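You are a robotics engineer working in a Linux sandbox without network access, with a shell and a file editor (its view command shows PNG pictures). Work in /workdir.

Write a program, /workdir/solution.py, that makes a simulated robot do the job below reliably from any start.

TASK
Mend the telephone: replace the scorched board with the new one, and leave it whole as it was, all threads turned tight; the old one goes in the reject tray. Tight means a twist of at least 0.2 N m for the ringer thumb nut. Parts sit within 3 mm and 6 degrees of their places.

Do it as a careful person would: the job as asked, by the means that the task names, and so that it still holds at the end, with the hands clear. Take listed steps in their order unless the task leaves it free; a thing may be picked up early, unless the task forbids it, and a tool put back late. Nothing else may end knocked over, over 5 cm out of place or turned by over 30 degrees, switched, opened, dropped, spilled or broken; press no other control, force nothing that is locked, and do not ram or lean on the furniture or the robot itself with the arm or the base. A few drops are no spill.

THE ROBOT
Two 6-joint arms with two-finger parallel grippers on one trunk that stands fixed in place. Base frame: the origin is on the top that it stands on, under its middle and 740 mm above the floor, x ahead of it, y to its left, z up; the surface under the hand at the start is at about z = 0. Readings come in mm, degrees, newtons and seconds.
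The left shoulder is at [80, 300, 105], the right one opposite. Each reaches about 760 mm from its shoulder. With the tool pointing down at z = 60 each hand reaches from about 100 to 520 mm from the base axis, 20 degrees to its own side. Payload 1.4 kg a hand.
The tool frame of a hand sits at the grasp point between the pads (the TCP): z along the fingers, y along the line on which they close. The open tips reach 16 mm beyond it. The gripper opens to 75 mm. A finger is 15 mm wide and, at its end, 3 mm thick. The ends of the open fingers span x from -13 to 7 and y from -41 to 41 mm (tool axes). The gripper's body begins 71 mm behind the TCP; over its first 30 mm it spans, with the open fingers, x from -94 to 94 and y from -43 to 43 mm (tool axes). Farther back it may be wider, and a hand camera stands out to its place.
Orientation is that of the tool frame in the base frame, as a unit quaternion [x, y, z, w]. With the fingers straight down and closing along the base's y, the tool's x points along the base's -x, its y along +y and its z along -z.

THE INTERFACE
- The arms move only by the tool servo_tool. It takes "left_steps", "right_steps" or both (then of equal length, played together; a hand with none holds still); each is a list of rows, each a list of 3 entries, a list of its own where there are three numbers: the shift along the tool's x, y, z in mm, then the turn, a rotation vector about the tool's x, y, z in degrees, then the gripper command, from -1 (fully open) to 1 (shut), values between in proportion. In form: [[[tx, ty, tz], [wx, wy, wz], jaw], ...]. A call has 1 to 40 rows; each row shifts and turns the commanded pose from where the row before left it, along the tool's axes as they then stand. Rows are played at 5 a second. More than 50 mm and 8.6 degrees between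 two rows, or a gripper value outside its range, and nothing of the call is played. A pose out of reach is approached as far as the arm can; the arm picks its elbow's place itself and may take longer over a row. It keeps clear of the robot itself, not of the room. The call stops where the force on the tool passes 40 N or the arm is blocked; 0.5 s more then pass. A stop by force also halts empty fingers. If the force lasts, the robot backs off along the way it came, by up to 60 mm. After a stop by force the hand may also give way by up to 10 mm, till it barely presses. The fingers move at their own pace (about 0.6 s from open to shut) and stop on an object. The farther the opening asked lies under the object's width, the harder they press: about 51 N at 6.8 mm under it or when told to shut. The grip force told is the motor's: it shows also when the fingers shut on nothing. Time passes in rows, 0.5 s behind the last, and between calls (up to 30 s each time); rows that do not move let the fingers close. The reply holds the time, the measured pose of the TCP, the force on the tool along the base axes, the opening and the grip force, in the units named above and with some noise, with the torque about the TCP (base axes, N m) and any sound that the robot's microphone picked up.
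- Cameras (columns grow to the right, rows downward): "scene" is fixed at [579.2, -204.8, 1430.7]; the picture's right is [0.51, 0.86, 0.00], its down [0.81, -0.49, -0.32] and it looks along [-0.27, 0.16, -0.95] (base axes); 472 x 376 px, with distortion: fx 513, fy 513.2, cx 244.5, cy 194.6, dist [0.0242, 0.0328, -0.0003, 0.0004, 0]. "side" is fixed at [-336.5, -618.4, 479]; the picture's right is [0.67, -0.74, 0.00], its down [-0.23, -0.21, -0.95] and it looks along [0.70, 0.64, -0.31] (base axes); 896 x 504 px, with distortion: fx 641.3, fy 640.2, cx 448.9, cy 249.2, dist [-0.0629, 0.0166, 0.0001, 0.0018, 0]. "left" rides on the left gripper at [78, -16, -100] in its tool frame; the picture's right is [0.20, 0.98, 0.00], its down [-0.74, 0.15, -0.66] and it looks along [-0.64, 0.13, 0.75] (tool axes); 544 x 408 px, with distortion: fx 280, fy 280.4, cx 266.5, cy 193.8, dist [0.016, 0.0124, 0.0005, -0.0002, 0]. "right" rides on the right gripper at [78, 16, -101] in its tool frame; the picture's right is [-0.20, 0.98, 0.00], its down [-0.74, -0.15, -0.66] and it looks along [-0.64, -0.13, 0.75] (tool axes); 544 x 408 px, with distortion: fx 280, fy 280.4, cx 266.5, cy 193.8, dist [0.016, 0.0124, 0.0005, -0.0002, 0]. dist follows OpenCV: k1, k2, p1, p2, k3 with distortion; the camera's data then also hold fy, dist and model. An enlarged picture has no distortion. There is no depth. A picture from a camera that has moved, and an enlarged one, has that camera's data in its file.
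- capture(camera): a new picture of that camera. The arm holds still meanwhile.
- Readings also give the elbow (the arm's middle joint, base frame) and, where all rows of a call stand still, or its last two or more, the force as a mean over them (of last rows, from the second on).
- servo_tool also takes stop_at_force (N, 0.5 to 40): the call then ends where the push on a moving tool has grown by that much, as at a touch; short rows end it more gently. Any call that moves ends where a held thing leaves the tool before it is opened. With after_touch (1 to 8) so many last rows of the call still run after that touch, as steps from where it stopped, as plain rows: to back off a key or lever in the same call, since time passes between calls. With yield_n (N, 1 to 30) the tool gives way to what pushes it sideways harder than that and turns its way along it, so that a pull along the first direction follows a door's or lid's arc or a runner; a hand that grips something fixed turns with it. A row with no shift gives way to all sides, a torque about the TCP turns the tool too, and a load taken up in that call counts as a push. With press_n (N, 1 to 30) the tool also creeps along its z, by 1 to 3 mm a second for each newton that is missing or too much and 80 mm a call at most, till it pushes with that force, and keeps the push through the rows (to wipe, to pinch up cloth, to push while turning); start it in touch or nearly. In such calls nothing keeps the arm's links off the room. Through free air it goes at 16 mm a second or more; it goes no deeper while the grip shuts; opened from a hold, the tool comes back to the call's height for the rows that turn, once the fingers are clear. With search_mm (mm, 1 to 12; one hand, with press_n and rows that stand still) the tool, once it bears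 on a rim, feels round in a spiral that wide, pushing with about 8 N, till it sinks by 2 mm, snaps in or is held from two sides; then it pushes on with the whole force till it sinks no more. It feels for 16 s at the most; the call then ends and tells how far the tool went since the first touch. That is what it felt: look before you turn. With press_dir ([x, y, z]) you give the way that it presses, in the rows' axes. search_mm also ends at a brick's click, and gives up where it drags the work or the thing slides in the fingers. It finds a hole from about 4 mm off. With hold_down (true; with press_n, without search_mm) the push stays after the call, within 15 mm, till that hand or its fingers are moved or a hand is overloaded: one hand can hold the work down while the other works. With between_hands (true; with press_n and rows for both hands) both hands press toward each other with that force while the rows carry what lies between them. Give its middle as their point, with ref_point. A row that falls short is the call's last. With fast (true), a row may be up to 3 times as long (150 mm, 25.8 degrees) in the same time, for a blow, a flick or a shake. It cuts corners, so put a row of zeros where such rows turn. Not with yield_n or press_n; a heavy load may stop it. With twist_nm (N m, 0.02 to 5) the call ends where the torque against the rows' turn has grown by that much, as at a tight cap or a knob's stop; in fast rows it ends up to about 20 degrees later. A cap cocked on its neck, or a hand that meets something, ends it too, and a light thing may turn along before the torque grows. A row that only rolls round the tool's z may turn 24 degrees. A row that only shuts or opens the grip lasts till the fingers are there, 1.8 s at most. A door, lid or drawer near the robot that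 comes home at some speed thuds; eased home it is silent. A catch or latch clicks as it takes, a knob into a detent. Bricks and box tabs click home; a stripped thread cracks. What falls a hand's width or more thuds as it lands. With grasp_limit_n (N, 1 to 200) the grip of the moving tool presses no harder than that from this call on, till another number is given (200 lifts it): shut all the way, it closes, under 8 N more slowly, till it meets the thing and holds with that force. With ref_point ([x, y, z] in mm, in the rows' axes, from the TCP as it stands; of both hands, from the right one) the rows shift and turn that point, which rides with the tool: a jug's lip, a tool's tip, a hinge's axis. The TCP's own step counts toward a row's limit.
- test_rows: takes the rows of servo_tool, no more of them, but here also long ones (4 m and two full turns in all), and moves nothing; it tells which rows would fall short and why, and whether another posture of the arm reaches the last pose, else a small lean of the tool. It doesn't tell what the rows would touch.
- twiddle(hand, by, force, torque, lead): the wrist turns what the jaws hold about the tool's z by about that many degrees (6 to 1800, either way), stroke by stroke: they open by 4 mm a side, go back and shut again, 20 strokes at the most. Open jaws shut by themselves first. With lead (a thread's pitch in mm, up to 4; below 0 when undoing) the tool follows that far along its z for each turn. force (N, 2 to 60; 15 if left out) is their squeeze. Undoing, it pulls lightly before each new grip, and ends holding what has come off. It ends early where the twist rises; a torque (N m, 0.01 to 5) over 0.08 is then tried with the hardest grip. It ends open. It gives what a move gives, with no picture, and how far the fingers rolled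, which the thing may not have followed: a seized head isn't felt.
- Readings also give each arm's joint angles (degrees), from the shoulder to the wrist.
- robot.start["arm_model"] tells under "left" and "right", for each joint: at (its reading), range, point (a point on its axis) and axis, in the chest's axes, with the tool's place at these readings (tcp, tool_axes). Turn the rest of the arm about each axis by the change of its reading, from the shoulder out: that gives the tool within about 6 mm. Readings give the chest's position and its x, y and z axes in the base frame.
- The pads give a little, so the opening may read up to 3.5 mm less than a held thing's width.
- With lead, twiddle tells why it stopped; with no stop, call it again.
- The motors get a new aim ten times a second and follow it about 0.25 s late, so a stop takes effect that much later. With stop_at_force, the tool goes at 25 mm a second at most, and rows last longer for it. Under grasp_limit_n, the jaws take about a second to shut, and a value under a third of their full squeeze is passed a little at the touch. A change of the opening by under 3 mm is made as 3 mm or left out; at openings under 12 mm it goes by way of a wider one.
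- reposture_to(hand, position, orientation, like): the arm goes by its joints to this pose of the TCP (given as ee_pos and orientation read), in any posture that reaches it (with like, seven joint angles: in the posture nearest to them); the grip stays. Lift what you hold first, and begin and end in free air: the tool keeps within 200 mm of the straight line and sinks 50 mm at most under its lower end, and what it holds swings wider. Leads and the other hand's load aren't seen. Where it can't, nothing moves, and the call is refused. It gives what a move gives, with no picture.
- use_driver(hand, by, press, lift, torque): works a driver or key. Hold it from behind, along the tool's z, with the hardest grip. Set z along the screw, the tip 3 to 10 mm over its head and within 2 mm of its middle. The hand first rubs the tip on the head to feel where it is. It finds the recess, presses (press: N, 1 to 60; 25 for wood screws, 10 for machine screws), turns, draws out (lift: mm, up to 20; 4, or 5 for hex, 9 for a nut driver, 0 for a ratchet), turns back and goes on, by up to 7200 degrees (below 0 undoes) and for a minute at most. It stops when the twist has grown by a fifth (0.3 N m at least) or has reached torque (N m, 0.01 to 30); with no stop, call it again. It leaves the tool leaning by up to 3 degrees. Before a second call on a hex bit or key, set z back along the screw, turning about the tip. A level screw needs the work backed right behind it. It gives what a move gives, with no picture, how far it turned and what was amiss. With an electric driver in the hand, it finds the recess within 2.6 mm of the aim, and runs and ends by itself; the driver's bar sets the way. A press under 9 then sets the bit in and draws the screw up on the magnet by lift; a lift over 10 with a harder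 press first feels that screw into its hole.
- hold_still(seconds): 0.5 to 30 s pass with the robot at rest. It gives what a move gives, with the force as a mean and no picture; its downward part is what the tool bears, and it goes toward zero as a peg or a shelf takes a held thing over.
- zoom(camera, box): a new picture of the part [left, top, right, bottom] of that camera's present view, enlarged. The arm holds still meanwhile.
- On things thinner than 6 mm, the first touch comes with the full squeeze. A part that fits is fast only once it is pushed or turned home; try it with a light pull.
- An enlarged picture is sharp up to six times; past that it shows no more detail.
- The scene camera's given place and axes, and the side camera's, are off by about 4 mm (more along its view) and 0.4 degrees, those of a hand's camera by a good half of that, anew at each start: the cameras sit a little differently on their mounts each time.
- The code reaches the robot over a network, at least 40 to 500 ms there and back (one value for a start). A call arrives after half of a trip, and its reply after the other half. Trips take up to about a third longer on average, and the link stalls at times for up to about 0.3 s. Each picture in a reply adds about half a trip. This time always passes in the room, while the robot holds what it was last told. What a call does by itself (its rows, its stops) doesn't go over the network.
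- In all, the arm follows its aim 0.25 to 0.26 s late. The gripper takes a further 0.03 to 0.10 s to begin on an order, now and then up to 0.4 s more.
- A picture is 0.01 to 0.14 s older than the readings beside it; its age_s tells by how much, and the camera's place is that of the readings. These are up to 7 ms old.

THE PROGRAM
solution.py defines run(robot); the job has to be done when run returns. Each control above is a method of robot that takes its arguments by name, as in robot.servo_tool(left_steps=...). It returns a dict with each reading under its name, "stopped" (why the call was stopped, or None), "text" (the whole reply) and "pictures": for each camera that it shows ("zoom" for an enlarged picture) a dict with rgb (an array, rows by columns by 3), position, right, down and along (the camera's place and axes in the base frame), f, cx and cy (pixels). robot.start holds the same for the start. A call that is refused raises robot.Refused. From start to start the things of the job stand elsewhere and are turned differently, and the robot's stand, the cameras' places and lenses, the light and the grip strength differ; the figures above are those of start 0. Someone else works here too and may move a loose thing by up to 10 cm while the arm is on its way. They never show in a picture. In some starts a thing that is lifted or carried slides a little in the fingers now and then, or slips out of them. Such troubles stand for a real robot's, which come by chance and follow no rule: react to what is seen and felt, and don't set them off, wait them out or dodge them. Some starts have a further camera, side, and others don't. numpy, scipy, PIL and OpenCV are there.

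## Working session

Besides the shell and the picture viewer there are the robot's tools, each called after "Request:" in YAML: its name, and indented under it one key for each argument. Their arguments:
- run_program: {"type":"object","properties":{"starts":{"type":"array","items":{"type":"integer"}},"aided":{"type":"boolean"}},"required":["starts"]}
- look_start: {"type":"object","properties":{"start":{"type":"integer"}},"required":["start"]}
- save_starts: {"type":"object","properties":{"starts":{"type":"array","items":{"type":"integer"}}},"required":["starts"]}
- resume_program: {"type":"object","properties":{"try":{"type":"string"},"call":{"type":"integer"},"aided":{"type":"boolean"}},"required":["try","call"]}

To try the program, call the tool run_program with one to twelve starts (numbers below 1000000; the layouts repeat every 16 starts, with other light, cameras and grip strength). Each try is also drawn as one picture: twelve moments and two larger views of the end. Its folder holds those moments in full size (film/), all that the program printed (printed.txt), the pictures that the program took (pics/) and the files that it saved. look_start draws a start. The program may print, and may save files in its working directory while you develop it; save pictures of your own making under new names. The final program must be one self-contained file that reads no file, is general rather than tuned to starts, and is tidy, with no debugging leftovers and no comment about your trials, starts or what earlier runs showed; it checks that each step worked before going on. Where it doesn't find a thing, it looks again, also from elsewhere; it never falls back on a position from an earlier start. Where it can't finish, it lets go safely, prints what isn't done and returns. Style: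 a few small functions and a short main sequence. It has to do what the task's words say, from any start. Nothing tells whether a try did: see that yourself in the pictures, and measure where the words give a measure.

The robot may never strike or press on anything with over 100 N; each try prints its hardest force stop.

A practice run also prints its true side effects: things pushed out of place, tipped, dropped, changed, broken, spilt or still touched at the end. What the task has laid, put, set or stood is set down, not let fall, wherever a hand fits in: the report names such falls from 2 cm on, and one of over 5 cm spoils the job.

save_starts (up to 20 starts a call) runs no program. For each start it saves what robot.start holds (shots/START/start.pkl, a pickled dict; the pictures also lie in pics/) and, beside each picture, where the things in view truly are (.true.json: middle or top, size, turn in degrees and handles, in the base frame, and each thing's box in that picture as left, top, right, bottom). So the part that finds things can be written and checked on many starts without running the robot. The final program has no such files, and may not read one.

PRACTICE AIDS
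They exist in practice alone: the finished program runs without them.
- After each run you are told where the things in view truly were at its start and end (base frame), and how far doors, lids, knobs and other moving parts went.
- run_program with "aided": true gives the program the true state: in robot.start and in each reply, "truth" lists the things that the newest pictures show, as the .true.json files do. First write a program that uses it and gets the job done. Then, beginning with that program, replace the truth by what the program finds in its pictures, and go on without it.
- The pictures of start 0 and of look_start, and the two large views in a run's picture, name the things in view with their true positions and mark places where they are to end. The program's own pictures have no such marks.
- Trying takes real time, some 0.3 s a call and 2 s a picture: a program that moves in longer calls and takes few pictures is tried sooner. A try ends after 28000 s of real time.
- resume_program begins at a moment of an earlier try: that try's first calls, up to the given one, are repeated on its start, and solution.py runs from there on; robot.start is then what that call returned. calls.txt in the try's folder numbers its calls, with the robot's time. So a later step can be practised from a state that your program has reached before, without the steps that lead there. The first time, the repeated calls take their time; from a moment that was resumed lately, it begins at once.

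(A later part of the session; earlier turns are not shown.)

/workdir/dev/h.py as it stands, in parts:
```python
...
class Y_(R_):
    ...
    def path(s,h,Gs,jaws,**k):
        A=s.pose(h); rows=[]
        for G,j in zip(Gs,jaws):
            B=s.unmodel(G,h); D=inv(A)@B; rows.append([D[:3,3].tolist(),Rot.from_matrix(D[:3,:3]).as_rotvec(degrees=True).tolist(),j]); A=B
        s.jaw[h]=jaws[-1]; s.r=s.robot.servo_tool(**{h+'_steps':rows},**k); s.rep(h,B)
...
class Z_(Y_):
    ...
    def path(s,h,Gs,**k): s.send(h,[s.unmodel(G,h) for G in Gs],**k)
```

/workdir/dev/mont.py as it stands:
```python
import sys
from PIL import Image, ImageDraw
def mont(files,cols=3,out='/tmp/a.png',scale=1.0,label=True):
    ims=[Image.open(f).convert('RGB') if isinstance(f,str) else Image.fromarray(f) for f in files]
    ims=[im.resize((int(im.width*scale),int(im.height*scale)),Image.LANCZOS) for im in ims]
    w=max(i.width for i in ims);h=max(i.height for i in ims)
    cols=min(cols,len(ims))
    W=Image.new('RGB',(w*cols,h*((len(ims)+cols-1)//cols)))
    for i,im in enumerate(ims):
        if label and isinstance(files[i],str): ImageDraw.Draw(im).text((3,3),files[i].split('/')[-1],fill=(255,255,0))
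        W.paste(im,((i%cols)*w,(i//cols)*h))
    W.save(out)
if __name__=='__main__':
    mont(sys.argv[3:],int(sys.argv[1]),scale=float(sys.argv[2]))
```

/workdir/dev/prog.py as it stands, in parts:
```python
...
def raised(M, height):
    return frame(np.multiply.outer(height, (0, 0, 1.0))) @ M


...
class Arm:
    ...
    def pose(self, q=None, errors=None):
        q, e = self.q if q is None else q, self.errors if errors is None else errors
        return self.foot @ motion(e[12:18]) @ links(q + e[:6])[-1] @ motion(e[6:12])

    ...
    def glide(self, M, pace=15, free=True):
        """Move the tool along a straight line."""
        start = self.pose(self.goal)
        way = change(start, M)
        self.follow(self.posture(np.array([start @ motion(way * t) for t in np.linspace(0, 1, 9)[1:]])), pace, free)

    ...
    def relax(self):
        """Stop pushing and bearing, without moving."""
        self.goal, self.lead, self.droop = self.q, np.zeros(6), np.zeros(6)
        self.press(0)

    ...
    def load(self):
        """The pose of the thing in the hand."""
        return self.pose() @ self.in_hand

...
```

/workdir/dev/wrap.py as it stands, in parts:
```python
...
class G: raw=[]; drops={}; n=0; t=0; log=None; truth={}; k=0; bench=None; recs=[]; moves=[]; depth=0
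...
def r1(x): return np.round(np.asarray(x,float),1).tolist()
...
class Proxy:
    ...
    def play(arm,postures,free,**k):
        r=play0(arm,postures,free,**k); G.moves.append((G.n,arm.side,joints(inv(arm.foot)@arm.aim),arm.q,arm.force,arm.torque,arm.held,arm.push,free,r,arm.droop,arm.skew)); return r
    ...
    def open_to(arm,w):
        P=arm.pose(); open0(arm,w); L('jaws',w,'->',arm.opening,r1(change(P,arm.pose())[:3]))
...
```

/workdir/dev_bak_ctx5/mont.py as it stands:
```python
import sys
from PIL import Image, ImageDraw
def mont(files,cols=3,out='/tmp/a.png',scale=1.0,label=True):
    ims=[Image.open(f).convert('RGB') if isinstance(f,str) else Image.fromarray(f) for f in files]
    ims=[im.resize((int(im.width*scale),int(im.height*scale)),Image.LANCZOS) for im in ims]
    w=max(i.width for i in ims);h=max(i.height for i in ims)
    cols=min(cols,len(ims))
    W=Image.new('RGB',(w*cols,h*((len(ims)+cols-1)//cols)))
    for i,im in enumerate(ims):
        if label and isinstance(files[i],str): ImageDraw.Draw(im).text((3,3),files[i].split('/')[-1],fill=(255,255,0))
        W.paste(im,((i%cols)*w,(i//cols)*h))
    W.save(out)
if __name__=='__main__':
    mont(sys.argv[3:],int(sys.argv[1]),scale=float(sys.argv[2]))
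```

```bash
cd /workdir; cat dev/p3_arm.py
```

```text
# ---------------------------------------------------------------- the arms
# Joints: azimuth, shoulder, elbow, wrist pitch, wrist swing, roll.

JOINT_LIMITS = np.array([[-140, -70, 22, -88, -75, -118], [140, 100, 170, 88, 75, 118]])
FRICTION = np.array([0.1, 0.25, 0.1, 0.13, 0.14, 0.1])
STIFFNESS = np.array([80, 80, 80, 10, 10, 10])
MOST_DROOP = np.array([12, 12, 20, 4, 4, 4])
# How far the readings may be off: at the joints, at the tool, at the foot; last, the place of the thing looked at.
DOUBT = np.r_[np.full(6, 2.0), 2, 2, 2, 0.7, 0.7, 0.7, 10, 10, 4, 1, 1, 1.5, np.zeros(6)]
WIDEST, ARM_BALLS, FINGER_BALLS = 75, 12, 12


def links(q):
    """Poses of upper arm, forearm, wrist and tool, seen from the arm's foot; q may be a stack."""
    q = np.moveaxis(q, -1, 0)
    upper = spin(2, q[0]) @ frame((20, 0, 105)) @ spin(1, q[1])
    fore = upper @ frame((0, 0, 264)) @ spin(1, q[2] - 90)
    wrist = fore @ frame((245, 0, 60)) @ spin(1, q[3] + 90)
    return upper, fore, wrist, wrist @ frame((0, 0, 74)) @ spin(0, -q[4]) @ spin(2, q[5]) @ frame((44, 0, 166.25))


def joints(M):
    """The inverse of links for a tool pose or a stack of them; NaN where it is out of reach."""
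    x, z = M[..., :3, 0], M[..., :3, 2]
    wrist = M[..., :3, 3] - 166.25 * z - 44 * x
    azimuth = np.arctan2(wrist[..., 1], wrist[..., 0])
    out, across = (np.stack([np.cos(a), np.sin(a), 0 * a], -1) for a in (azimuth, azimuth + np.pi / 2))
    pitch = np.arctan2((z * out).sum(-1), z[..., 2]) % (2 * np.pi)
    unrolled = np.cross(across, np.sin(pitch)[..., None] * out + np.multiply.outer(np.cos(pitch), (0, 0, 1)))
    roll = np.arctan2((np.cross(unrolled, x) * z).sum(-1), (unrolled * x).sum(-1))
    r, h = (wrist * out).sum(-1) - 74 * np.sin(pitch) - 20, wrist[..., 2] - 74 * np.cos(pitch) - 105
    span, upper, fore = np.hypot(r, h), 264, np.hypot(245, 60)
    with np.errstate(invalid="ignore"):
        shoulder = np.arctan2(r, h) - np.arccos((upper ** 2 + span ** 2 - fore ** 2) / (2 * upper * span))
        elbow = np.pi - np.arccos((upper ** 2 + fore ** 2 - span ** 2) / (2 * upper * fore)) + np.arctan2(60, 245)
    return np.degrees(np.stack([azimuth, shoulder, elbow, pitch - shoulder - elbow, np.arcsin((z * across).sum(-1)), roll], -1))


def leeway(q):
    """Degrees left to the nearest joint limit; below zero where there is no such posture."""
    return np.nan_to_num(np.minimum(q - JOINT_LIMITS[0], JOINT_LIMITS[1] - q).min(-1), nan=-99)


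def give(q):
    """How far the joints' aims must lie beyond their posture to press the tool down with one newton."""
    lever = (links(q + np.degrees(1e-4) * np.eye(6))[-1][:, 2, 3] - links(q)[-1][2, 3]) * 10
    return -np.degrees(lever / STIFFNESS)


def finely(path, step):
    """A path through postures, filled in so that no joint moves by more than step at once."""
    legs = [np.linspace(a, b, int(abs(b - a).max() / step) + 2)[1:] for a, b in zip(path, path[1:])]
    return np.vstack([path[0]] + legs)


def paced(path, pace):
    """Postures along a path, one for each row, starting and ending gently; pace is the longest shift in a row."""
    path = finely(path, 2)
    M = links(path)[-1]
    turn = np.degrees(np.arccos(np.clip(((M[1:, :3, :3] * M[:-1, :3, :3]).sum((1, 2)) - 1) / 2, -1, 1)))
    rows = np.r_[0, np.cumsum(np.hypot(norm(np.diff(M[:, :3, 3], axis=0), axis=1) / pace, turn / min(pace / 2, 7.5)))]
    t = np.arange(1, np.ceil(rows[-1]) + 5)
    done = np.cumsum(np.minimum(np.minimum(t / 2, t[::-1] / 5), 1))
    return np.transpose([np.interp(done / done[-1] * rows[-1], rows, joint) for joint in path.T])


class Arm:
    """One arm with its hand and camera. Postures are as the motors read them; poses are as the camera finds them."""

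    def __init__(self, robot, side):
        self.robot, self.side, self.sign = robot, side, 1 if side == "left" else -1
        self.foot = frame((60, 300 * self.sign, 0))
        self.errors, self.doubt, self.mark, self.trained = 0 * DOUBT, np.diag(DOUBT ** 2), None, False
        self.lead, self.skew, self.droop, self.push = np.zeros(6), np.zeros(6), np.zeros(6), 0
        self.jaws, self.held, self.grip, self.in_hand = WIDEST, None, None, None
        self.last_view, self.likeness, self.heard = None, 0, ""
        self.aim = self.note(robot.start)
        self.goal = self.home = self.q
        self.mount = frame((77, -16.3 * self.sign, -100.5))
        self.mount[:3, :3] = self.aim[:3, :3].T @ View(robot.start["pictures"][side]).pose[:3, :3]

    def note(self, reply):
        read = frame(reply[self.side + "_ee_pos"])
        read[:3, :3] = Rotation.from_quat(reply[self.side + "_orientation"]).as_matrix()
        q = joints(inv(self.foot) @ read)
        self.q = np.where(np.isnan(q), np.delete(reply[self.side + "_joint angles"], 2), q)
        self.opening = reply[self.side + "_opening"]
        return read

    def pose(self, q=None, errors=None):
        q, e = self.q if q is None else q, self.errors if errors is None else errors
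        return self.foot @ motion(e[12:18]) @ links(q + e[:6])[-1] @ motion(e[6:12])

    def posture(self, M):
        return joints(inv(self.foot @ motion(self.errors[12:18])) @ M @ inv(motion(self.errors[6:12]))) - self.errors[:6]

    def hand_balls(self, opening):
        """Balls (x, y, z, radius) that cover the hand, in the tool frame, the fingers last."""
        balls = [np.linspace((-44, 0, -160, 42), (-44, 0, -125, 42), 2), np.linspace((10, 0, -125, 14), (78, -16 * self.sign, -105, 24), 4)]
        balls += [np.linspace((-70, s * 20, -92, 28), (-15, s * 20, -92, 28), 3) for s in (-1, 1)]
        balls += [[(-72, s * (opening / 2 + 10), -66, 24)] for s in (-1, 1)]
        return np.vstack(balls + [np.linspace((-1, s * (opening / 2 + 2), 11, 6), (-27, s * (opening / 2 + 8), -58, 28), 6) for s in (-1, 1)])

    def balls(self, q):
        """Balls that cover the moving links, the hand last, for a posture or a stack of them."""
        parts = [np.linspace((0, 0, 130, 48), (0, 0, 264, 56), 3), np.linspace((0, 0, 55, 60), (245, 0, 60, 44), 6),
                 np.array([(0, 0, 0, 46), (0, 0, 74, 46), (-62, 0, 70, 44)]), self.hand_balls(self.jaws)]
        poses = [self.foot @ motion(self.errors[12:18]) @ M for M in links(q + self.errors[:6])]
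        return np.concatenate([np.concatenate([put(M, B[:, :3]), B[:, 3:] + np.zeros(M.shape[:-2] + (1, 1))], -1) for M, B in zip(poses, parts)], -2)

    def play(self, postures, free, **limits):
        """Send one row for each posture, aiming past it by the joints' friction and droop. Gives why the arm stopped, if it did."""
        if leeway(np.array(postures)).min() < -8:
            raise Trouble("the place is out of reach")
        for first in range(0, len(postures), 40):
            rows = []
            for q in postures[first:first + 40]:
                self.lead = np.where(abs(q - self.goal) > 0.01, np.sign(q - self.goal) * FRICTION, self.lead)
                row = change(self.aim, nudged(self.foot @ links(q + self.lead + self.push * give(q))[-1], self.skew + self.droop))
                row = (row / max(1, norm(row[:3]) / 49, norm(row[3:]) / 8.4)).round(1)
                rows.append([row[:3].tolist(), row[3:].tolist(), float(1 - 2 * self.jaws / WIDEST)])
                self.aim, self.goal = self.aim @ motion(row), q
            reply = self.robot.servo_tool(**{self.side + "_steps": rows}, **limits)
            read = self.note(reply)
            self.heard += reply["text"].partition("heard:")[2]
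            if reply["stopped"] or "out of reach" in reply["text"] and has_moved(read, self.aim, 25, 8):
                self.aim, self.goal, self.push = read, self.q, 0
                self.lead, self.skew, self.droop = np.zeros((3, 6))
                return reply["stopped"] or "out of reach"
        if free:
            droop = np.clip(self.droop + nudge_between(read, self.foot @ links(self.goal)[-1]), -MOST_DROOP, MOST_DROOP)
            lasting = 0 if self.held or norm(droop[:3]) > 9 else 0.3
            self.skew, self.droop, self.goal = self.skew + lasting * droop, (1 - lasting) * droop, self.q

    def follow(self, path, pace=35, free=True):
        """Move through postures. In a free move the hand touches nothing, so what it falls short by is droop."""
        path = np.vstack([self.goal, path])
        if leeway(path[1:]).min() < 0:
            raise Trouble("the way is out of reach")
        stopped = self.play(paced(path, pace), free)
        if stopped:
            raise Trouble(f"the {self.side} arm was stopped: {stopped}")

    def glide(self, M, pace=15, free=True):
        """Move the tool along a straight line."""
        start = self.pose(self.goal)
        way = change(start, M)
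        self.follow(self.posture(np.array([start @ motion(way * t) for t in np.linspace(0, 1, 9)[1:]])), pace, free)

    def settle(self, M, mm):
        """Glide to a pose and take out what the joints fall short by."""
        if has_moved(self.pose(self.goal), M, 3, 2):
            self.glide(M)
        wanted = self.posture(M)
        for _ in range(6):
            if is_at(self.pose(), M, mm):
                return
            self.play([np.where(abs(wanted - self.q) > 0.05, wanted, self.goal)], True)

    def relax(self):
        """Stop pushing and bearing, without moving."""
        self.goal, self.lead, self.droop = self.q, np.zeros(6), np.zeros(6)
        self.press(0)

    def press(self, force):
        self.push = force
        self.play([self.goal] * 3, False)

    def open_to(self, width):
        self.jaws = width
        self.play([self.goal], False)

    def view(self):
        """A new picture of the hand's camera, with the hand itself masked out."""
        M = self.pose()
        view = View(self.robot.capture(camera=self.side)["pictures"][self.side], M @ self.mount)
        view.cover(put(M, box(70, 160, -90, -56, -55)), 2)
        self.last_view = view
        return view

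    def load(self):
        """The pose of the thing in the hand."""
        return self.pose() @ self.in_hand

    def cargo(self):
        return self.held and (self.held, self.in_hand)

    def fingers(self):
        return Shape(finger_solids(self.opening)), self.pose()

    def find_fingers(self):
        """Correct the camera's place on the hand by where it sees the fingertips."""
        view, M, solids = self.view(), self.pose(), finger_solids(self.opening)
        found, _, quality = fit(view, Shape(solids[:2]), M, spread(2.5, 0.25, self.mount), [(Shape(solids[2:]), M)], reaches=(18, 12, 8, 4, 3))
        if quality > 0.25:
            self.mount = inv(found) @ view.pose

    def watch(self, name, M, doubt):
        """Take a thing at rest as the mark by which to learn; doubt is how far it may be shifted and turned from this pose."""
        self.mark, self.errors[18:] = (name, M), 0
        self.doubt[18:], self.doubt[:, 18:] = 0, 0
        self.doubt[18:, 18:] = np.diag(np.square(doubt))

    def expect(self):
        """Where the mark should appear, the covariance of that, and how it depends on the errors."""
        def thing(e):
            return self.mark[1] @ motion(e[18:])

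        def seen(e):
            return inv(self.pose(errors=e)) @ thing(e)

        self.doubt += np.diag((DOUBT / 100) ** 2)
        here = seen(self.errors)
        J = np.transpose([change(here, seen(self.errors + step)) for step in np.eye(len(DOUBT)) * 0.01]) / 0.01
        return thing(self.errors), J @ self.doubt @ J.T + spread(0.4, 0.15, inv(here)) + spread(0.2, 0.15), J

    def learn(self, expected, cov, J, found, found_cov):
        """Correct the errors by a look at a thing. Gives the thing's pose as the corrected arm has it."""
        seen, gain = inv(self.pose()) @ found, self.doubt @ J.T @ inv(cov)
        self.errors = self.errors + gain @ change(expected, found)
        self.doubt = self.doubt - gain @ (cov - found_cov) @ gain.T
        return self.pose() @ seen
```

```bash
cd /workdir; cat dev/p2_models.py
```

```text
# ---------------------------------------------------------------- the things
# Each has its origin in the middle of its underside. The telephone's x runs along the handset, its y to the rear.

CREAM, DARK, RED, STEEL, WHITE = (168, 160, 132), (46, 50, 53), (150, 45, 45), (138, 144, 147), (175, 179, 176)


def rect(width, depth, z, x=0, y=0, corner=0):
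    sx, sy = np.array([1, -1, -1, 1]), np.array([1, 1, -1, -1])
    return np.vstack([np.c_[x + sx * (width / 2 - corner * (1 - np.cos(a))), y + sy * (depth / 2 - corner * (1 - np.sin(a))), np.full(4, z)]
                      for a in np.linspace(0, np.pi / 2, 4 if corner else 1)])


def box(width, depth, low, high, x=0, y=0, corner=0):
    return np.vstack([rect(width, depth, z, x, y, corner) for z in (low, high)])


def lathe(profile, x=0, y=0, sides=20):
    a = np.arange(sides) * 2 * np.pi / sides
    return np.vstack([np.c_[x + r * np.cos(a), y + r * np.sin(a), np.full(sides, z)] for r, z in profile])


def base_solids():
    solids = [(box(156, 216, 0, 11.5, corner=10), DARK, NO_EDGES), (box(156, 216, 11.5, 12, corner=10), DARK, OUTLINE),
              (np.vstack([rect(148.4, 208.4, 12, corner=5), rect(146, 206, 16, corner=5)]), STEEL, OUTLINE)]
    for x, y in product((-52, 52), (-50, 62)):
        solids += [(lathe([(6.9, 16), (6.9, 18)], x, y, 16), STEEL, CREASES), (lathe([(3, 18), (3, 30), (1.8, 32)], x, y, 12), STEEL, OUTLINE)]
    return solids


def board_solids(transformer):
    solids = [(box(124, 160, 0, 2), (51, 107, 70)), (box(27.7, 21.5, 2, 23.7, 0, 7.8), transformer),
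              (lathe([(5, 2), (5, 11.9)], 48, 12.7, 12), DARK), (box(17.7, 7, 2, 4.6, 47, -13.8), DARK)]
    solids += [(lathe([(5, 2), (5, 11.5)], -48, y, 12), (25, 45, 85)) for y in (-1.3, 16.7)]
    solids += [(lathe([(7, 2), (7, 2.1)], x, y, 16), WHITE) for x in (-52, 52) for y in (-55, 57)]
    return [(corners, colour, OUTLINE) for corners, colour in solids]


def ringer_solids():
    bells = [(lathe([(20, 5), (20.5, 13.3), (17.4, 19.9), (4, 23)], x), (130, 108, 50), OUTLINE) for x in (-22.4, 22.4)]
    coil = lathe([(4.9, -10.6), (4.9, 10.6)], 8, -17, 12)[:, ::-1]
    return [(box(122, 44, 0, 3), STEEL, OUTLINE), (coil, (120, 63, 33), OUTLINE)] + bells


def nut_solids():
    return [(lathe([(12, 25), (12, 35)]), DARK, OUTLINE), (lathe([(6.7, 0), (6.7, 25)]), DARK, OUTLINE),
            (lathe([(3.1, 34.9), (3.1, 35.1)], sides=12), (10, 10, 10), OUTLINE)]


def keypad_solids():
    face = frame((0, 0, 31.1)) @ spin(0, 12)
    keys = [(put(face, box(11.7, 11.7, 0, 4.3, 17 * i, 17.3 * j - 0.3)), WHITE, OUTLINE) for i in (-1, 0, 1) for j in (-1.5, -0.5, 0.5, 1.5)]
    return [(np.vstack([rect(55.2, 72.4, 0), put(face, rect(55.2, 74, 0))]), DARK, OUTLINE), (box(122, 21, 0, 2.6), STEEL, OUTLINE)] + keys


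def housing_solids():
    def roof(corners):
        return corners + np.outer(np.minimum(54.8, 51 + 0.214 * corners[:, 1]), (0, 0, 1))

    eaves = np.vstack([rect(156, 216, -4.3, corner=9), rect(156, 0, -4.3, y=18), rect(147, 207, 0, corner=6), rect(147, 0, 0, y=18)])
    solids = [(np.vstack([rect(156, 216, 0, corner=9), roof(eaves)]), CREAM, OUTLINE), (roof(box(59.2, 77.2, 0, 0.2, y=-50.2)), (60, 66, 72), WINDOW),
              (roof(box(50, 10.7, 0, 0.2, y=2)), WHITE, OUTLINE), (box(72, 21.3, 54.8, 81.2, y=52), CREAM, CREASES)]
    for x in (-36.1, 36.1):
        solids.append((np.vstack([rect(13.3, 66.4, 54.8, x, 52), rect(13.3, 54.7, 84, x, 52)]), CREAM, CREASES))
        solids += [(np.vstack([rect(13.3, 7.7, 84, x, 52 + s * 23.5), rect(13.3, 3.7, 99, x, 52 + s * 25)]), CREAM, CREASES) for s in (-1, 1)]
    return solids


def handset_solids():
    ring = lathe([(1, 0)], sides=16)
    ring = np.sign(ring) * abs(ring) ** 0.6
    handle = np.vstack([np.c_[np.full(16, x), 17.2 * ring[:, 0], (top + 26 + (top - 26) * ring[:, 1]) / 2]
                        for x, top in ((-74, 44.4), (-45, 47.5), (45, 47.5), (74, 44.4))])
    return [(handle, CREAM, OUTLINE)] + [(lathe([(28, 0), (28, 11), (25.8, 26.5), (16, 38.9)], x, sides=24), CREAM, OUTLINE) for x in (-79, 79)]


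def tray_solids():
    walls = [box(4, 196, 0, 31.9, x=87.9 * s) for s in (-1, 1)] + [box(156, 4, 0, 31.9, y=107.9 * s) for s in (-1, 1)]
    return [(box(180, 220, 0, 32, corner=12), RED, WINDOW)] + [(corners, RED, NO_EDGES) for corners in walls + [box(179, 219, 0, 4, corner=12)]]


def finger_solids(opening):
    """The fingers' tips and shanks in the tool frame."""
    sections = [(15, -6.2, 3.9, 2.6), (-8.3, -24.6, 2.8, 9.1), (-64, -66, 8, 31)]
    rings = [np.array([(x, opening / 2 + y, z) for x, y in ((front, 0), (back, 0), (back, thick), (front, min(thick, 8)))])
             for z, front, back, thick in sections]
    return [(np.vstack(rings[k:k + 2]) * (1, side, 1), DARK, OUTLINE) for k in (0, 1) for side in (-1, 1)]


def finger_points(opening):
    rings = np.array([np.linspace(corners[:4], corners[4:], 6) for corners, _, _ in finger_solids(opening)])
    return np.linspace(rings[:, :, [0, 3]], rings[:, :, [1, 2]], 6).reshape(-1, 3)


SHEET = frame((0, -96, 0)) @ spin(0, -28)
NUTS = ("left nut", "right nut")
SHAPES = {name: Shape(solids) for name, solids in {
    "base": base_solids(), "scorched board": board_solids((40, 36, 34)) + [(lathe([(34, 2), (34, 2.1)], 0, 5, 12), (55, 48, 42), NO_EDGES)],
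    "new board": board_solids((130, 110, 40)), "ringer": ringer_solids(), "left nut": nut_solids(), "right nut": nut_solids(),
    "keypad": keypad_solids(), "housing": housing_solids(), "handset": handset_solids(),
    "pad": [(box(140, 180, 0, 8, corner=4), (176, 120, 139), OUTLINE)], "tray": tray_solids(),
    "leaflet": [(put(SHEET, box(420, 3, 0, 300)), (192, 191, 185), OUTLINE)]}.items()}
SEATS = {"scorched board": (0, 5, 18), "new board": (0, 5, 18), "ringer": (0, 62, 20), "left nut": (-52, 62, 23), "right nut": (52, 62, 23),
         "keypad": (0, -50, 20), "housing": (0, 0, 12), "handset": (0, 52, 71)}


# The turns, as (axis, angle), from upright into the other ways in which a thing can lie or lean, upside down last.
TOPPLED = {"handset": [(0, 113), (0, -113), (0, 142), (0, -142), (0, 180)], "ringer": [(0, 95), (0, -95), (0, 180)],
           "keypad": [(0, 90), (0, -90), (0, 168)], **dict.fromkeys(NUTS, [(1, 78), (1, 115), (1, -115), (1, 180)])}


def grounded(name, M, floor=0):
    """A pose raised or lowered till the thing touches a level floor."""
    return raised(M, floor - put(M, SHAPES[name].points)[:, 2].min())


def rests(name):
    return [grounded(name, spin(*turn)) for turn in [(0, 0), *TOPPLED.get(name, ())]]


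def joined(parts):
    """One shape from several things, given as {name: pose in the new shape's frame}."""
    return Shape([(put(M, corners), colour, kind) for name, M in parts.items() for corners, colour, kind in SHAPES[name].solids])
```

```bash
cd /workdir; cat dev/res.sh; cat dev/wrap.py; ls runs/048_start70/dbg | head -80 | tr '\n' ' '
```

```text
#!/bin/sh
# res.sh run step stop
R="'/workdir/runs/$1/state$2.pkl',"
cat > /workdir/solution.py <<F
import sys; sys.path.insert(0,'/workdir/dev')
import wrap
def run(robot): wrap.run(robot, ${1:+"$R"} stop=${3:-99})
F
cd /workdir/dev; sh build.sh
[ -n "$1" ] && grep "STEP $2 " /workdir/runs/$1/log.txt
true
"""dev wrapper: logging, drawings, state pickles, resume"""
import os,sys,time,pickle,json,traceback; os.environ['OMP_NUM_THREADS']='1'
sys.path.insert(0,'/workdir/dev')
from dv import *
from PIL import Image
class G: raw=[]; drops={}; n=0; t=0; log=None; truth={}; k=0; bench=None; recs=[]; moves=[]; depth=0
def L(*a): print(f'{G.n:4d} {G.t:5.0f} '+' '*G.depth,*a,file=G.log,flush=True)
def r1(x): return np.round(np.asarray(x,float),1).tolist()
SKIP=('head pan','left_','right_','chest','time','stops so','stopped','truth')
class Proxy:
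    def __init__(s,robot): s.robot=robot; s.start=robot.start; s.Refused=robot.Refused
    def __getattr__(s,name):
        f=getattr(s.robot,name)
        def call(**k):
            r=f(**k); G.n+=1; G.t=r.get('time',G.t); G.last=r
            if r.get('truth'): G.truth=truths(r['truth']); G.raw=r['truth']
            if name=='servo_tool':
                extra=[l for l in r['text'].split('\n') if l and not l.startswith(SKIP) and 'joints allow' not in l]
                if r['stopped'] or extra: L('  !',(r['stopped'] or '')[:150],[e[:150] for e in extra])
            return r
        return call
def hook(name,after=None,show=True):
    f=getattr(prog,name)
    def g(*a,**k):
        if show: L(name,*[x for x in a if isinstance(x,(str,int,float))],*[f'{x.arm.side} tilt{x.tilt}' for x in a if isinstance(x,Grip)])
        G.depth+=1
        try: r=f(*a,**k)
        finally: G.depth-=1
        if after: after(r,*a,**k)
        return r
    setattr(prog,name,g)
def save(view,items,tag,rec):
    G.k+=1; name=f'v{G.n:04d}_{tag.replace(" ","")}'
    Image.fromarray(draw(view,items,1.5)).save('dbg/'+name+'.jpg',quality=85)
    pickle.dump((cv2.imencode('.png',view.rgb)[1],np.packbits(view.clear),view.pose,view.f,view.centre,rec),open('dbg/'+name+'.pkl','wb'))
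def vs_truth(name,M):
    T=G.truth.get('nut' if name in NUTS else name)
    if not T: return ''
    N,tilt=min(T,key=lambda t:norm(t[0][:3,3]-M[:3,3])); return f'T{r1(change(N,M)[[0,1,2,5]])} {tilt}'
def install():
    fit0,scan0=prog.fit,prog.support
    def fit_(*a,**k): r=fit0(*a,**k); G.fits.append(r[2]); return r
    def scan_(*a,**k):
        r=scan0(*a,**k)
        if a[2][1] is not None: G.scans.append(r)
        return r
    G.fits,G.scans=[],[]; prog.fit,prog.support=fit_,scan_
    look0=prog.look
    def look(bench,arm,name,view=None,*aa,**kk):
        view=view or arm.view(); root=bench.root(name); before=bench.footing(name); G.fits,G.scans=[],[]; P0=arm.pose(); V0=copy(view)
        rec=dict(root=root,poses=dict(bench.poses),pile=bench.pile(name),hand=P0,opening=arm.opening,held=arm.held,in_hand=arm.in_hand)
        try: M=look0(bench,arm,name,view,*aa,**kk)
        except Trouble:
            L('LOST',root,q(G.fits),q(G.scans)); save(view,[(joined(bench.pile(name)),before)]+prog.around(bench,arm,bench.pile(name)),'lost_'+root,rec); raise
        R=M@inv(bench.pile(name)[name]); back=P0@inv(arm.pose()); rec['found']=back@R
        L('look',root,[round(G.fits[-1],2)],r1(G.scans),'moved',r1(change(before,R)),'arm',r1(change(P0,arm.pose())[:3]),vs_truth(root,R@bench.pile(name)[root]))
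        save(V0,[(s,back@N) for s,N in [(joined(bench.pile(name)),R),arm.fingers()]+([(SHAPES[arm.held],arm.load())] if arm.held else [])],root,rec)
        return M
    prog.look=look
    held0=prog.see_held
    def see_held(bench,arm,view):
        G.fits=[]; before=arm.in_hand; rec=dict(held=arm.held,in_hand=before,hand=arm.pose(),opening=arm.opening)
        try: held0(bench,arm,view)
        finally:
            L("held",arm.held,q(G.fits),'slid',r1(change(inv(before),inv(arm.in_hand))),'o',arm.opening,vs_truth(arm.held,arm.load()) if arm.held else '')
            if arm.held: save(view,[(SHAPES[arm.held],arm.load()),arm.fingers()],'held_'+arm.held,rec)
    prog.see_held=see_held
    note0=Arm.note
    def note(arm,reply):
        arm.force,arm.torque=(np.array(reply[f'{arm.side}_{k}']) for k in ('force','ft_torque')); return note0(arm,reply)
    Arm.note=note
    play0=Arm.play
    def play(arm,postures,free,**k):
        r=play0(arm,postures,free,**k); G.moves.append((G.n,arm.side,joints(inv(arm.foot)@arm.aim),arm.q,arm.force,arm.torque,arm.held,arm.push,free,r,arm.droop,arm.skew)); return r
    Arm.play=play
    settle0=Arm.settle
    def settle(arm,M,*a,**k):
        n=G.n; settle0(arm,M,*a,**k); L('settle',G.n-n,r1(change(M,arm.pose())))
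    Arm.settle=settle
    open0=Arm.open_to
    def open_to(arm,w):
        P=arm.pose(); open0(arm,w); L('jaws',w,'->',arm.opening,r1(change(P,arm.pose())[:3]))
    Arm.open_to=open_to
    press0=Arm.press
    def press(arm,f):
        P=arm.pose(); press0(arm,f)
        if f: L('press',f,r1(arm.pose()[:3,3]-P[:3,3]),'F',arm.force)
    Arm.press=press
    ff0=Arm.find_fingers
    def ff(arm):
        m=arm.mount; G.fits=[]; ff0(arm); L('fingers',arm.side,q(G.fits),r1(change(m,arm.mount)))
    Arm.find_fingers=ff
    for n in ('reach_for','lift','set_down','carry','lower_onto_base','plan_places','unscrew','start_nut','withdraw','line_up','back_off','find_again','approach','inspect','leave','take_hold','train','hold_in_place'): hook(n)
    def pr(*a):
        L('PRINT',*a); print(*a); e=sys.exception()
        if e and not isinstance(e,Trouble): L('EXC',"".join(l for l in traceback.format_exc().splitlines(True) if "prog.py" in l or not l.startswith(" "))[-700:])
    prog.print=pr
    def ident(r,b,shape,ways,ev,near):
        M=r[1]; n=min(SHAPES,key=lambda n:norm(SHAPES[n].high-shape.high)+norm(SHAPES[n].low-shape.low)+0.01*abs(len(SHAPES[n].points)-len(shape.points)))
        T=[t for t in G.raw if NAMES.get(t['name'])==('nut' if 'nut' in n else n) and 'centre' in t]; c=put(M,shape.middle)
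        T=min(T,key=lambda t:norm(t['centre']-c)) if T else None
        L('identify',n,len(ev),'colour',round(r[2],2),'edges',round(r[3],2),r1([*c,yaw_of(M),lean_of(M)]),T and ('T',r1(c-T['centre']),T['yaw'],T['tilt']))
        mont([draw(e.view,[(shape,M)]+e.known[-1:],1,False) for e in ev],3,out=f'dbg/v{G.n:04d}_ident.jpg')
        pickle.dump((n,near,M,[(cv2.imencode('.png',e.view.rgb)[1],np.packbits(e.view.clear),e.view.pose,e.view.f,e.view.centre,e.known) for e in ev]),open(f'dbg/v{G.n:04d}_ident.pkl','wb'))
    hook('identify',ident,False)
    hook('choose_spot',lambda r,b,n,w:r.grip and r.grip.tilt==ODD and L('spot',n,round(r.cost,1),r.grip.arm.side,'width',r.grip.width,'goal',r1([*r.goal[:2,3],lean_of(r.goal)]),'leans',r1([180-lean_of(M@r.grip.hand) for M in (b.poses.get(n,r.goal),r.goal)])),False)
    hook('sight',lambda r,*a,**k:G.sights.append(r),False); G.sights=[]
    hook('find_vantage',lambda r,*a,**k:(L('sights',len(G.sights),r1(np.percentile(G.sights,[50,100])),round(sight(a[0],a[1],a[1].q,a[2]))),G.sights.clear()),False)
    for n in ('touch_down','misfit','nut_height','clutter'): hook(n,lambda r,*a,n=n,**k:L(n,r1(r)),False)
    hook('stroke',lambda r,bench,name,sw,last,**k:L('stroke to',last,'at',round(yaw_of(inv(bench.poses['base'])@sw.arm.pose())+180),'F',*G.moves[-2][4:6],'off',r1(put(inv(bench.poses[name])@sw.arm.pose(),PAD))),False)
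    hook('survey',lambda r,b:L({n:r1([*M[:2,3],yaw_of(M)]) for n,M in b.poses.items() if n not in SEATS or n=='new board'},b.walls))
    bo=prog.back_off
    def back_off(bench,arm):
        if arm is bench.arms[0] and getattr(G,'step',None) is not None and G.depth==0: dump(bench,f'stateT{G.n}.pkl',G.step)
        return bo(bench,arm)
    prog.back_off=back_off
    att=prog.attempt
    def attempt(bench,step,name):
        if G.depth: return att(bench,step,name)
        k=[i for i,s in enumerate(prog.STEPS) if s[1]==name and s[0].__name__==step.__name__][0]
        G.step=k; dump(bench,f'state{k}.pkl',k); L('==== STEP',k,step.__name__,name,'real',round(time.time()-G.t0),'cpu',round(time.process_time()))
        if k>=G.stop: raise SystemExit
        return att(bench,step,name)
    prog.attempt=attempt
def dump(bench,f,k):
    r=bench.robot; bench.robot=None
    for a in bench.arms: a.robot=None
    pickle.dump((bench,k,G.n),open(f,'wb')); bench.robot=r
    for a in bench.arms: a.robot=r
def q(v): return ([round(max(v),2),len(v)] if len(v)>4 else np.round(v,2).tolist())
def run(robot,resume=None,stop=99):
    os.makedirs('dbg',exist_ok=True); G.log=open('log.txt','w'); G.t0=time.time(); G.stop=stop; install(); p=Proxy(robot)
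    if resume:
        bench,k,G.n=pickle.load(open(resume,'rb')); bench.robot=p
        for a in bench.arms:
            a.robot=p
            if len(a.errors)==21: a.errors=np.r_[a.errors[:18],np.zeros(6)]; a.doubt=np.pad(a.doubt[:18,:18],(0,6)); a.mark=None
        bench.__dict__.setdefault('askew',set()); bench.__dict__.setdefault('shunned',np.zeros(GRID.shape[:2])); bench.__dict__.setdefault('front',GRID[bench.headroom>0][:,0].min())
        if 'stateT' in resume:
            for a in bench.arms: prog.back_off(bench,a)
        prog.Bench=lambda r:bench; prog.survey=lambda b:setattr(prog,'Bench',Bench); keep=prog.attempt
        def attempt(b,step,name):
            if G.depth or [i for i,s in enumerate(prog.STEPS) if s[1]==name and s[0].__name__==step.__name__][0]>=k: keep(b,step,name)
        prog.attempt=attempt
    try: prog.run(p); L('DONE')
    except SystemExit: L('STOPPED')
    except Exception: L('EXC',"".join(l for l in traceback.format_exc().splitlines(True) if "prog.py" in l or not l.startswith(" "))[-700:])
    finally: pickle.dump(G.moves,open('moves.pkl','wb')); L('real',round(time.time()-G.t0),'cpu',round(time.process_time()),'MB',__import__('resource').getrusage(0).ru_maxrss//1000)
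v0012_base.jpg v0012_base.pkl v0014_base.jpg v0014_base.pkl v0016_base.jpg v0016_base.pkl v0018_tray.jpg v0018_tray.pkl v0020_base.jpg v0020_base.pkl v0022_base.jpg v0022_base.pkl v0024_base.jpg v0024_base.pkl v0027_base.jpg v0027_base.pkl v0031_held_handset.jpg v0031_held_handset.pkl v0042_ident.jpg v0042_ident.pkl v0044_handset.jpg v0044_handset.pkl v0046_handset.jpg v0046_handset.pkl v0048_handset.jpg v0048_handset.pkl v0052_handset.jpg v0052_handset.pkl v0055_held_handset.jpg v0055_held_handset.pkl v0065_ident.jpg v0065_ident.pkl v0069_base.jpg v0069_base.pkl v0071_base.jpg v0071_base.pkl v0073_base.jpg v0073_base.pkl v0075_handset.jpg v0075_handset.pkl v0077_handset.jpg v0077_handset.pkl v0079_handset.jpg v0079_handset.pkl v0082_handset.jpg v0082_handset.pkl v0086_held_handset.jpg v0086_held_handset.pkl v0088_held_handset.jpg v0088_held_handset.pkl v0095_handset.jpg v0095_handset.pkl v0098_base.jpg v0098_base.pkl v0100_base.jpg v0100_base.pkl v0102_base.jpg v0102_base.pkl v0105_base.jpg v0105_base.pkl v0109_held_housing.jpg v0109_held_housing.pkl v0111_held_housing.jpg v0111_held_housing.pkl v0124_housing.jpg v0124_housing.pkl v0126_lost_base.jpg v0126_lost_base.pkl v0135_ident.jpg v0135_ident.pkl v0141_ident.jpg v0141_ident.pkl v0147_ident.jpg v0147_ident.pkl v0155_ident.jpg v0155_ident.pkl v0161_ident.jpg v0161_ident.pkl v0169_ident.jpg v0169_ident.pkl 
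```

```bash
cd /workdir/dev; cat > /tmp/f.py <<'E'
import pickle,sys,re,numpy as np
for run in sys.argv[1:]:
    mv=pickle.load(open(f'/workdir/runs/{run}/moves.pkl','rb'))
    L=open(f'/workdir/runs/{run}/log.txt').read().split('\n')
    i=[k for k,l in enumerate(L) if 'STEP 2' in l][0]
    n=[int(l.split()[0]) for l in L[i:] if ' lift' in l][0]
    print(run,n)
    for m in mv:
        if n-3<=m[0]<=n+5: print('  ',m[0],m[1],m[4],m[5],m[6],np.round(m[10][:3],1))
E
python /tmp/f.py 048_start70 048_start80 048_start86; python - <<'E'
import pickle,numpy as np
mv=pickle.load(open('/workdir/runs/048_start70/moves.pkl','rb'))
for m in mv:
    if 50<=m[0]<=58: print('  ',m[0],m[1],m[4],m[5],m[6],np.round(m[10][:3],1),m[9])
E
cd /workdir/runs/048_start70/dbg; python /workdir/dev/mont.py 3 0.6 v0052_handset.jpg v0055_held_handset.jpg v0075_handset.jpg v0105_base.jpg v0109_held_housing.jpg v0111_held_housing.jpg
```

```text
048_start70 105
   103 right [0.2 0.4 0.8] [-0.02  0.    0.01] None [-0.  -0.5 -0.4]
   104 right [0.9 0.2 1.8] [-0.07  0.21  0.  ] None [-0.  -0.5 -0.4]
   106 right [ -2.1  -0.8 -10.6] [ 0.38 -0.29 -0.03] housing [-0.  -0.5 -0.4]
   107 right [ -1.2  -0.5 -13.1] [ 0.43 -0.24 -0.01] housing [-3.7 -3.  20. ]
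   108 right [  0.3   0.7 -12.7] [ 0.42 -0.25 -0.02] housing [-4.5 -4.1 20. ]
   110 right [ -0.3   0.4 -12.2] [ 0.   -0.37  0.01] housing [-3.7 -2.6 18.6]
048_start80 49
   47 left [ 0.2 -0.3  0.1] [ 0.    0.04 -0.01] None [-0.   0.  -0.1]
   48 left [ 0.3 -0.9  0.7] [ 0.05  0.01 -0.05] None [-0.   0.  -0.1]
   50 left [-1.7  0.1 -2. ] [ 0.04 -0.02 -0.02] housing [-0.   0.  -0.1]
   51 left [-0.1  1.1 -1.7] [-0.02 -0.03 -0.01] housing [-0.1 -1.3  5.4]
   53 left [ 0.3 -0.2 -1.8] [-0.01 -0.03  0.01] housing [-0.5  0.5  2.2]
048_start86 80
   77 right [-0.7  0.2  0.7] [-0.02 -0.03 -0.02] None [ 0.2  0.5 -0.5]
   78 right [ 0.4 -0.1  0.2] [-0.04 -0.02 -0.02] None [0.2 0.2 0.7]
   79 right [-1.9 -2.3 -0.3] [ 0.37 -0.39  0.09] None [0.2 0.2 0.7]
   81 right [-0.2 -0.2 -2.2] [ 0.06 -0.05  0.02] housing [0.2 0.2 0.7]
   82 right [-1.  -0.9 -1.4] [ 0.06 -0.01  0.01] housing [ 1.4 -0.1  4.3]
   84 right [ 3.6 -1.1  0.7] [0.06 0.01 0.01] housing [ 3.5 -0.5  8.6]
   50 right [-1.5  0.3 -0.5] [ 0.02 -0.03 -0.04] None [ 0.2 -0.1  1.1] None
   51 right [0.4 0.7 0.2] [-0.05 -0.04 -0.02] None [ 0.2 -0.1  1.1] None
   53 right [-1.7  0.4 -3.5] [-0.02  0.01  0.02] handset [ 0.2 -0.1  1.1] None
   54 right [-0.8  0.4 -1.7] [0.04 0.01 0.  ] handset [1.4 1.6 6.3] None
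   56 right [-0.2 -0.3 -0.3] [ 0.06  0.   -0.05] handset [0. 0. 0.] stopped in row 5 (right hand): the held thing left the tool; the commanded pose is now the measured one
   57 left [ 0.9  0.1 -0.1] [-0.01 -0.01  0.04] None [0. 0. 0.] None
   58 right [-1.3  0.   0.6] [ 0.02 -0.01  0.01] handset [0. 0. 0.] None
```

View /tmp/a.png

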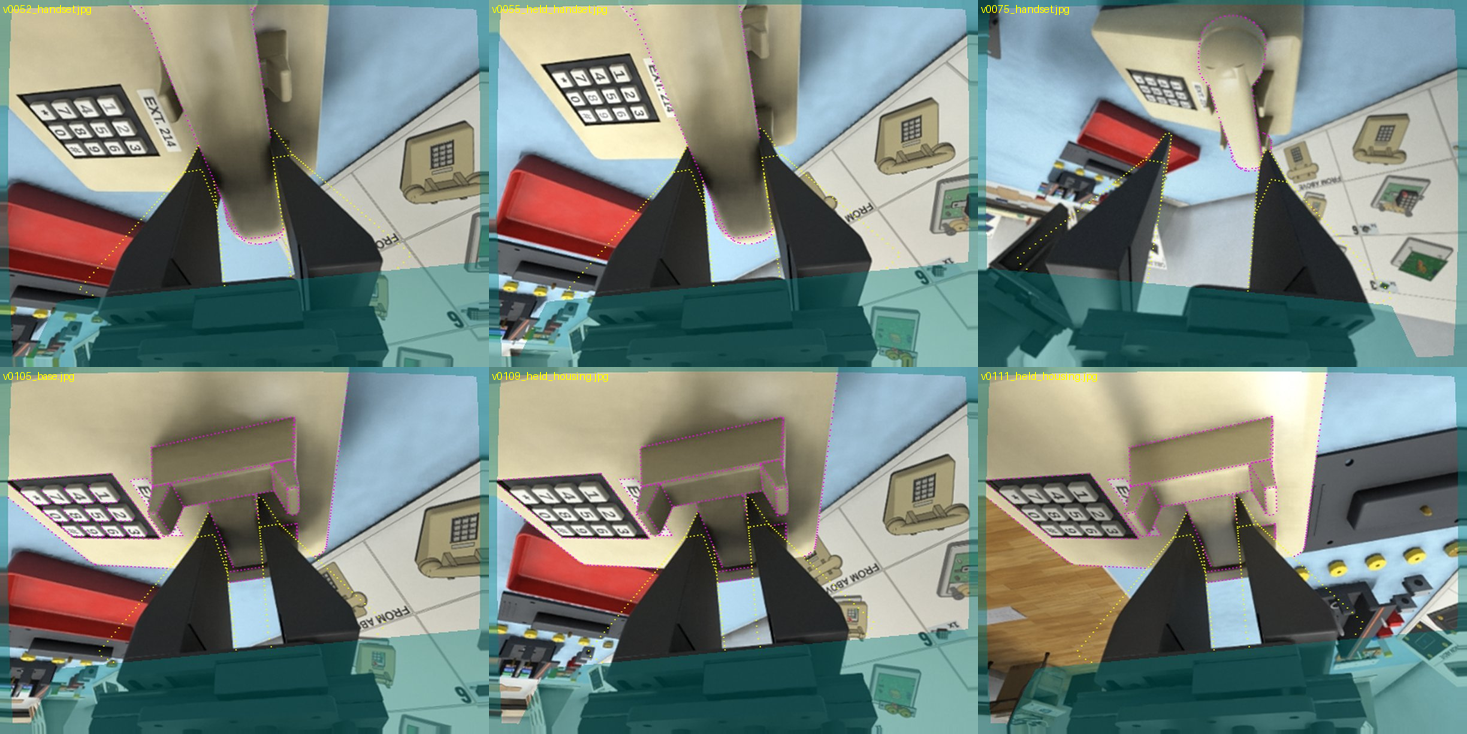

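```bash
cd /workdir; sh dev/res.sh 048_start70 2 3; cat > solution.py <<'F'
import sys; sys.path.insert(0,'/workdir/dev')
import wrap
from wrap import *
def lift(bench, arm):
    P=arm.pose()
    def step(h,pace=6):
        arm.glide(raised(P,h),pace,False); L('h',h,r1(arm.pose()[:3,3]-P[:3,3]),arm.force,arm.heard)
    for h in (1,2,3,4,6,8,12,18,26,34): step(h)
    step(0); arm.relax(); arm.open_to(32); arm.open_to(0)
    for h in (10,20,34): step(h)
    step(0); arm.relax()
    step(45,45); step(0); arm.relax()
    raise SystemExit
prog.lift=lift
def run(robot): wrap.run(robot, '/workdir/runs/048_start70/state2.pkl', stop=3)
F
```

```text
  95   251  ==== STEP 2 put_aside housing real 710 cpu 186
```

Request:
resume_program:
  try: "048_start70"
  call: 95
  aided: true

```text
start 70: the program ran to its end; ended at 309 s after 32 calls; force stops 0; side effects: tel housing is still touched; picture: runs/049_start70/film.png
truly, at the start (base frame, mm): telephone base middle [315.0, -154.0, 16.0], turned -40.0 degrees; new board middle [254.0, 299.0, 20.0], turned -87.0 degrees; telephone keypad middle [282.0, -192.0, 41.0], turned -40.0 degrees; telephone handset middle [348.0, -114.0, 95.0], turned -40.0 degrees; telephone housing middle [315.0, -154.0, 62.0], turned -40.0 degrees; reject tray top [345.0, -450.0, 4.0], turned -90.0 degrees; antistatic pad middle [254.0, 299.0, 4.0], turned -90.0 degrees; reject tray middle [345.0, -450.0, 16.0], turned -90.0 degrees; leaflet middle [618.0, -45.0, 133.0], turned -86.0 degrees; closure cover middle [365.0, -705.0, 22.0], turned 0.0 degrees
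truly, at the end (base frame, mm): telephone base middle [316.0, -151.0, 16.0], turned -41.0 degrees; new board middle [254.0, 299.0, 20.0], turned -87.0 degrees; telephone keypad middle [283.0, -188.0, 41.0], turned -41.0 degrees; telephone handset middle [248.0, 53.0, 24.0], turned 34.0 degrees; telephone housing middle [316.0, -151.0, 62.0], turned -41.0 degrees; reject tray top [345.0, -450.0, 4.0], turned -90.0 degrees; antistatic pad middle [254.0, 299.0, 4.0], turned -90.0 degrees; leaflet middle [618.0, -45.0, 133.0], turned -86.0 degrees; reject tray middle [345.0, -450.0, 16.0], turned -90.0 degrees
```

```bash
cd /workdir; cut -c1-170 runs/049_start70/log.txt | tail -30
```

```text
 110   279   h 6 [-0.1, 0.0, 0.5] [-0.1  0.9 -4.2]  pop
stopped in row 5 (right hand): the held thing left the tool; the commanded pose is now the measured one snap
 111   281   h 8 [-0.3, 0.0, 0.6] [-0.8 -1.1 -5.9]  pop
stopped in row 5 (right hand): the held thing left the tool; the commanded pose is now the measured one snap
 112   282   h 12 [-0.2, -0.4, 1.0] [-1.9 -0.7 -8.8]  pop
stopped in row 5 (right hand): the held thing left the tool; the commanded pose is now the measured one snap
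 113   284   h 18 [0.2, 0.6, 1.4] [ -1.5   0.2 -12.2]  pop
stopped in row 5 (right hand): the held thing left the tool; the commanded pose is now the measured one snap
 114   286   h 26 [0.4, 0.8, 6.4] [  0.2  -0.2 -11.9]  pop
stopped in row 5 (right hand): the held thing left the tool; the commanded pose is now the measured one snap
 115   288   h 34 [2.9, 1.8, 9.8] [ -0.2  -1.6 -11.4]  pop
stopped in row 5 (right hand): the held thing left the tool; the commanded pose is now the measured one snap
 116   290   h 0 [2.9, 3.3, 0.2] [5.3 4.  4.4]  pop
stopped in row 5 (right hand): the held thing left the tool; the commanded pose is now the measured one snap
 118   293   jaws 32 -> 31.6 [0.4, 0.4, 0.1]
 119   294   jaws 0 -> 21.8 [0.0, 0.0, 0.0]
 120   296   h 10 [2.6, 2.6, 0.4] [-0.6  0.5 -7.7]  pop
stopped in row 5 (right hand): the held thing left the tool; the commanded pose is now the measured one snap
 121   297   h 20 [2.3, 2.0, 1.9] [ -0.6  -0.4 -12.8]  pop
stopped in row 5 (right hand): the held thing left the tool; the commanded pose is now the measured one snap
 122   299   h 34 [2.0, 2.0, 11.7] [  0.1  -1.  -11.9]  pop
stopped in row 5 (right hand): the held thing left the tool; the commanded pose is now the measured one snap
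 123   302   h 0 [2.7, 2.9, 0.1] [3.5 3.9 5.6]  pop
stopped in row 5 (right hand): the held thing left the tool; the commanded pose is now the measured one snap
 125   305   h 45 [2.3, 2.8, 24.9] [ -0.5   0.2 -11.2]  pop
stopped in row 5 (right hand): the held thing left the tool; the commanded pose is now the measured one snap
 126   308   h 0 [2.0, 2.3, 0.3] [5.1 4.4 3.9]  pop
stopped in row 5 (right hand): the held thing left the tool; the commanded pose is now the measured one snap
 127   309  STOPPED
 127   309  real 67 cpu 6 MB 133
```

```bash
cd /workdir; grep -v "^stopped" runs/049_start70/log.txt | cut -c1-150 | sed -n 8,24p; grep -h -B3 -A3 "heard: pop" runs/048_start8[06]/log.txt | cut -c1-140
```

```text
 103   269   settle 0 [-0.5, -0.8, -1.0, -0.1, 0.2, 0.0]
 104   270    !  ['heard: snap']
 104   270  jaws 0 -> 21.6 [0.1, 0.6, 0.2]
 105   270  look base [0.44] [2.2, 2.2] moved [-0.0, -0.2, -0.2, 0.1, -0.0, -0.1] arm [-0.0, 0.0, -0.0] T[8.4, 0.3, -0.2, -0.4] 0
 105   270  lift
 106   273   h 1 [0.2, 0.1, 0.3] [-0.7  2.   0. ]  pop
 107   274   h 2 [0.1, -0.0, 0.4] [ 1.   2.2 -2.2]  pop
 108   276   h 3 [0.1, 0.1, 0.4] [ 0.   2.4 -1.5]  pop
 109   277   h 4 [-0.0, -0.0, 0.5] [ 0.1  0.9 -3.4]  pop
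 110   279   h 6 [-0.1, 0.0, 0.5] [-0.1  0.9 -4.2]  pop
 111   281   h 8 [-0.3, 0.0, 0.6] [-0.8 -1.1 -5.9]  pop
 112   282   h 12 [-0.2, -0.4, 1.0] [-1.9 -0.7 -8.8]  pop
 113   284   h 18 [0.2, 0.6, 1.4] [ -1.5   0.2 -12.2]  pop
 114   286   h 26 [0.4, 0.8, 6.4] [  0.2  -0.2 -11.9]  pop
 115   288   h 34 [2.9, 1.8, 9.8] [ -0.2  -1.6 -11.4]  pop
 116   290   h 0 [2.9, 3.3, 0.2] [5.3 4.  4.4]  pop
 118   293   jaws 32 -> 31.6 [0.4, 0.4, 0.1]
  48   124  jaws 0 -> 21.8 [0.2, 0.0, 0.5]
  49   124  look base [0.4] [4.3, 4.3] moved [0.5, 0.0, 0.2, -0.0, 0.0, -0.1] arm [0.1, -0.0, 0.1] T[-4.8, 1.7, 0.2, -0.2] 0
  49   124  lift
  50   129     !  ['heard: pop']
  51   131   settle 1 [3.1, 0.2, 5.0, 0.4, 0.8, -0.3]
  52   131   held housing [0.35, 0.35] slid [-0.0, 0.1, -0.0, 0.2, 0.2, -0.1] o 21.8 T[-5.9, 1.4, 2.5, -0.1] 1
  52   131  carry
--
  79   179  jaws 0 -> 21.6 [0.4, 0.0, -0.2]
  80   179  look base [0.38] [1.6, 1.6] moved [-0.3, -0.1, 0.1, 0.0, 0.0, 0.2] arm [0.1, 0.0, 0.1] T[-3.2, -3.4, 0.1, -0.1] 0
  80   179  lift
  81   183     !  ['heard: pop']
  82   185   settle 1 [2.5, -0.6, 2.8, 0.5, 0.4, -0.2]
  83   185   held housing [0.43, 0.42] slid [-0.0, -0.0, 0.0, 0.1, -0.1, -0.1] o 21.6 T[-2.9, -4.0, 1.8, -0.2] 1
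  83   185  carry
```

```bash
cd /workdir; sh dev/res.sh 048_start70 2 3; cat > solution.py <<'F'
import sys; sys.path.insert(0,'/workdir/dev')
import wrap
from wrap import *
def shut_on(arm,name,width):
    arm.heard=''
    arm.jaws=0; arm.play([arm.goal]*8,False,grasp_limit_n=8); arm.mark=None; L('shut',arm.opening,arm.heard,G.last[arm.side+'_finger_force'])
def lift(bench, arm):
    P=arm.pose()
    def step(h,pace=6):
        arm.glide(raised(P,h),pace,False); L('h',h,r1(arm.pose()[:3,3]-P[:3,3]),arm.force,arm.heard,arm.opening)
    for h in (6,12,18,26): step(h)
    step(0); arm.relax()
    raise SystemExit
prog.lift=lift; prog.shut_on=shut_on
def run(robot): wrap.run(robot, '/workdir/runs/048_start70/state2.pkl', stop=3)
F
```

```text
  95   251  ==== STEP 2 put_aside housing real 710 cpu 186
```

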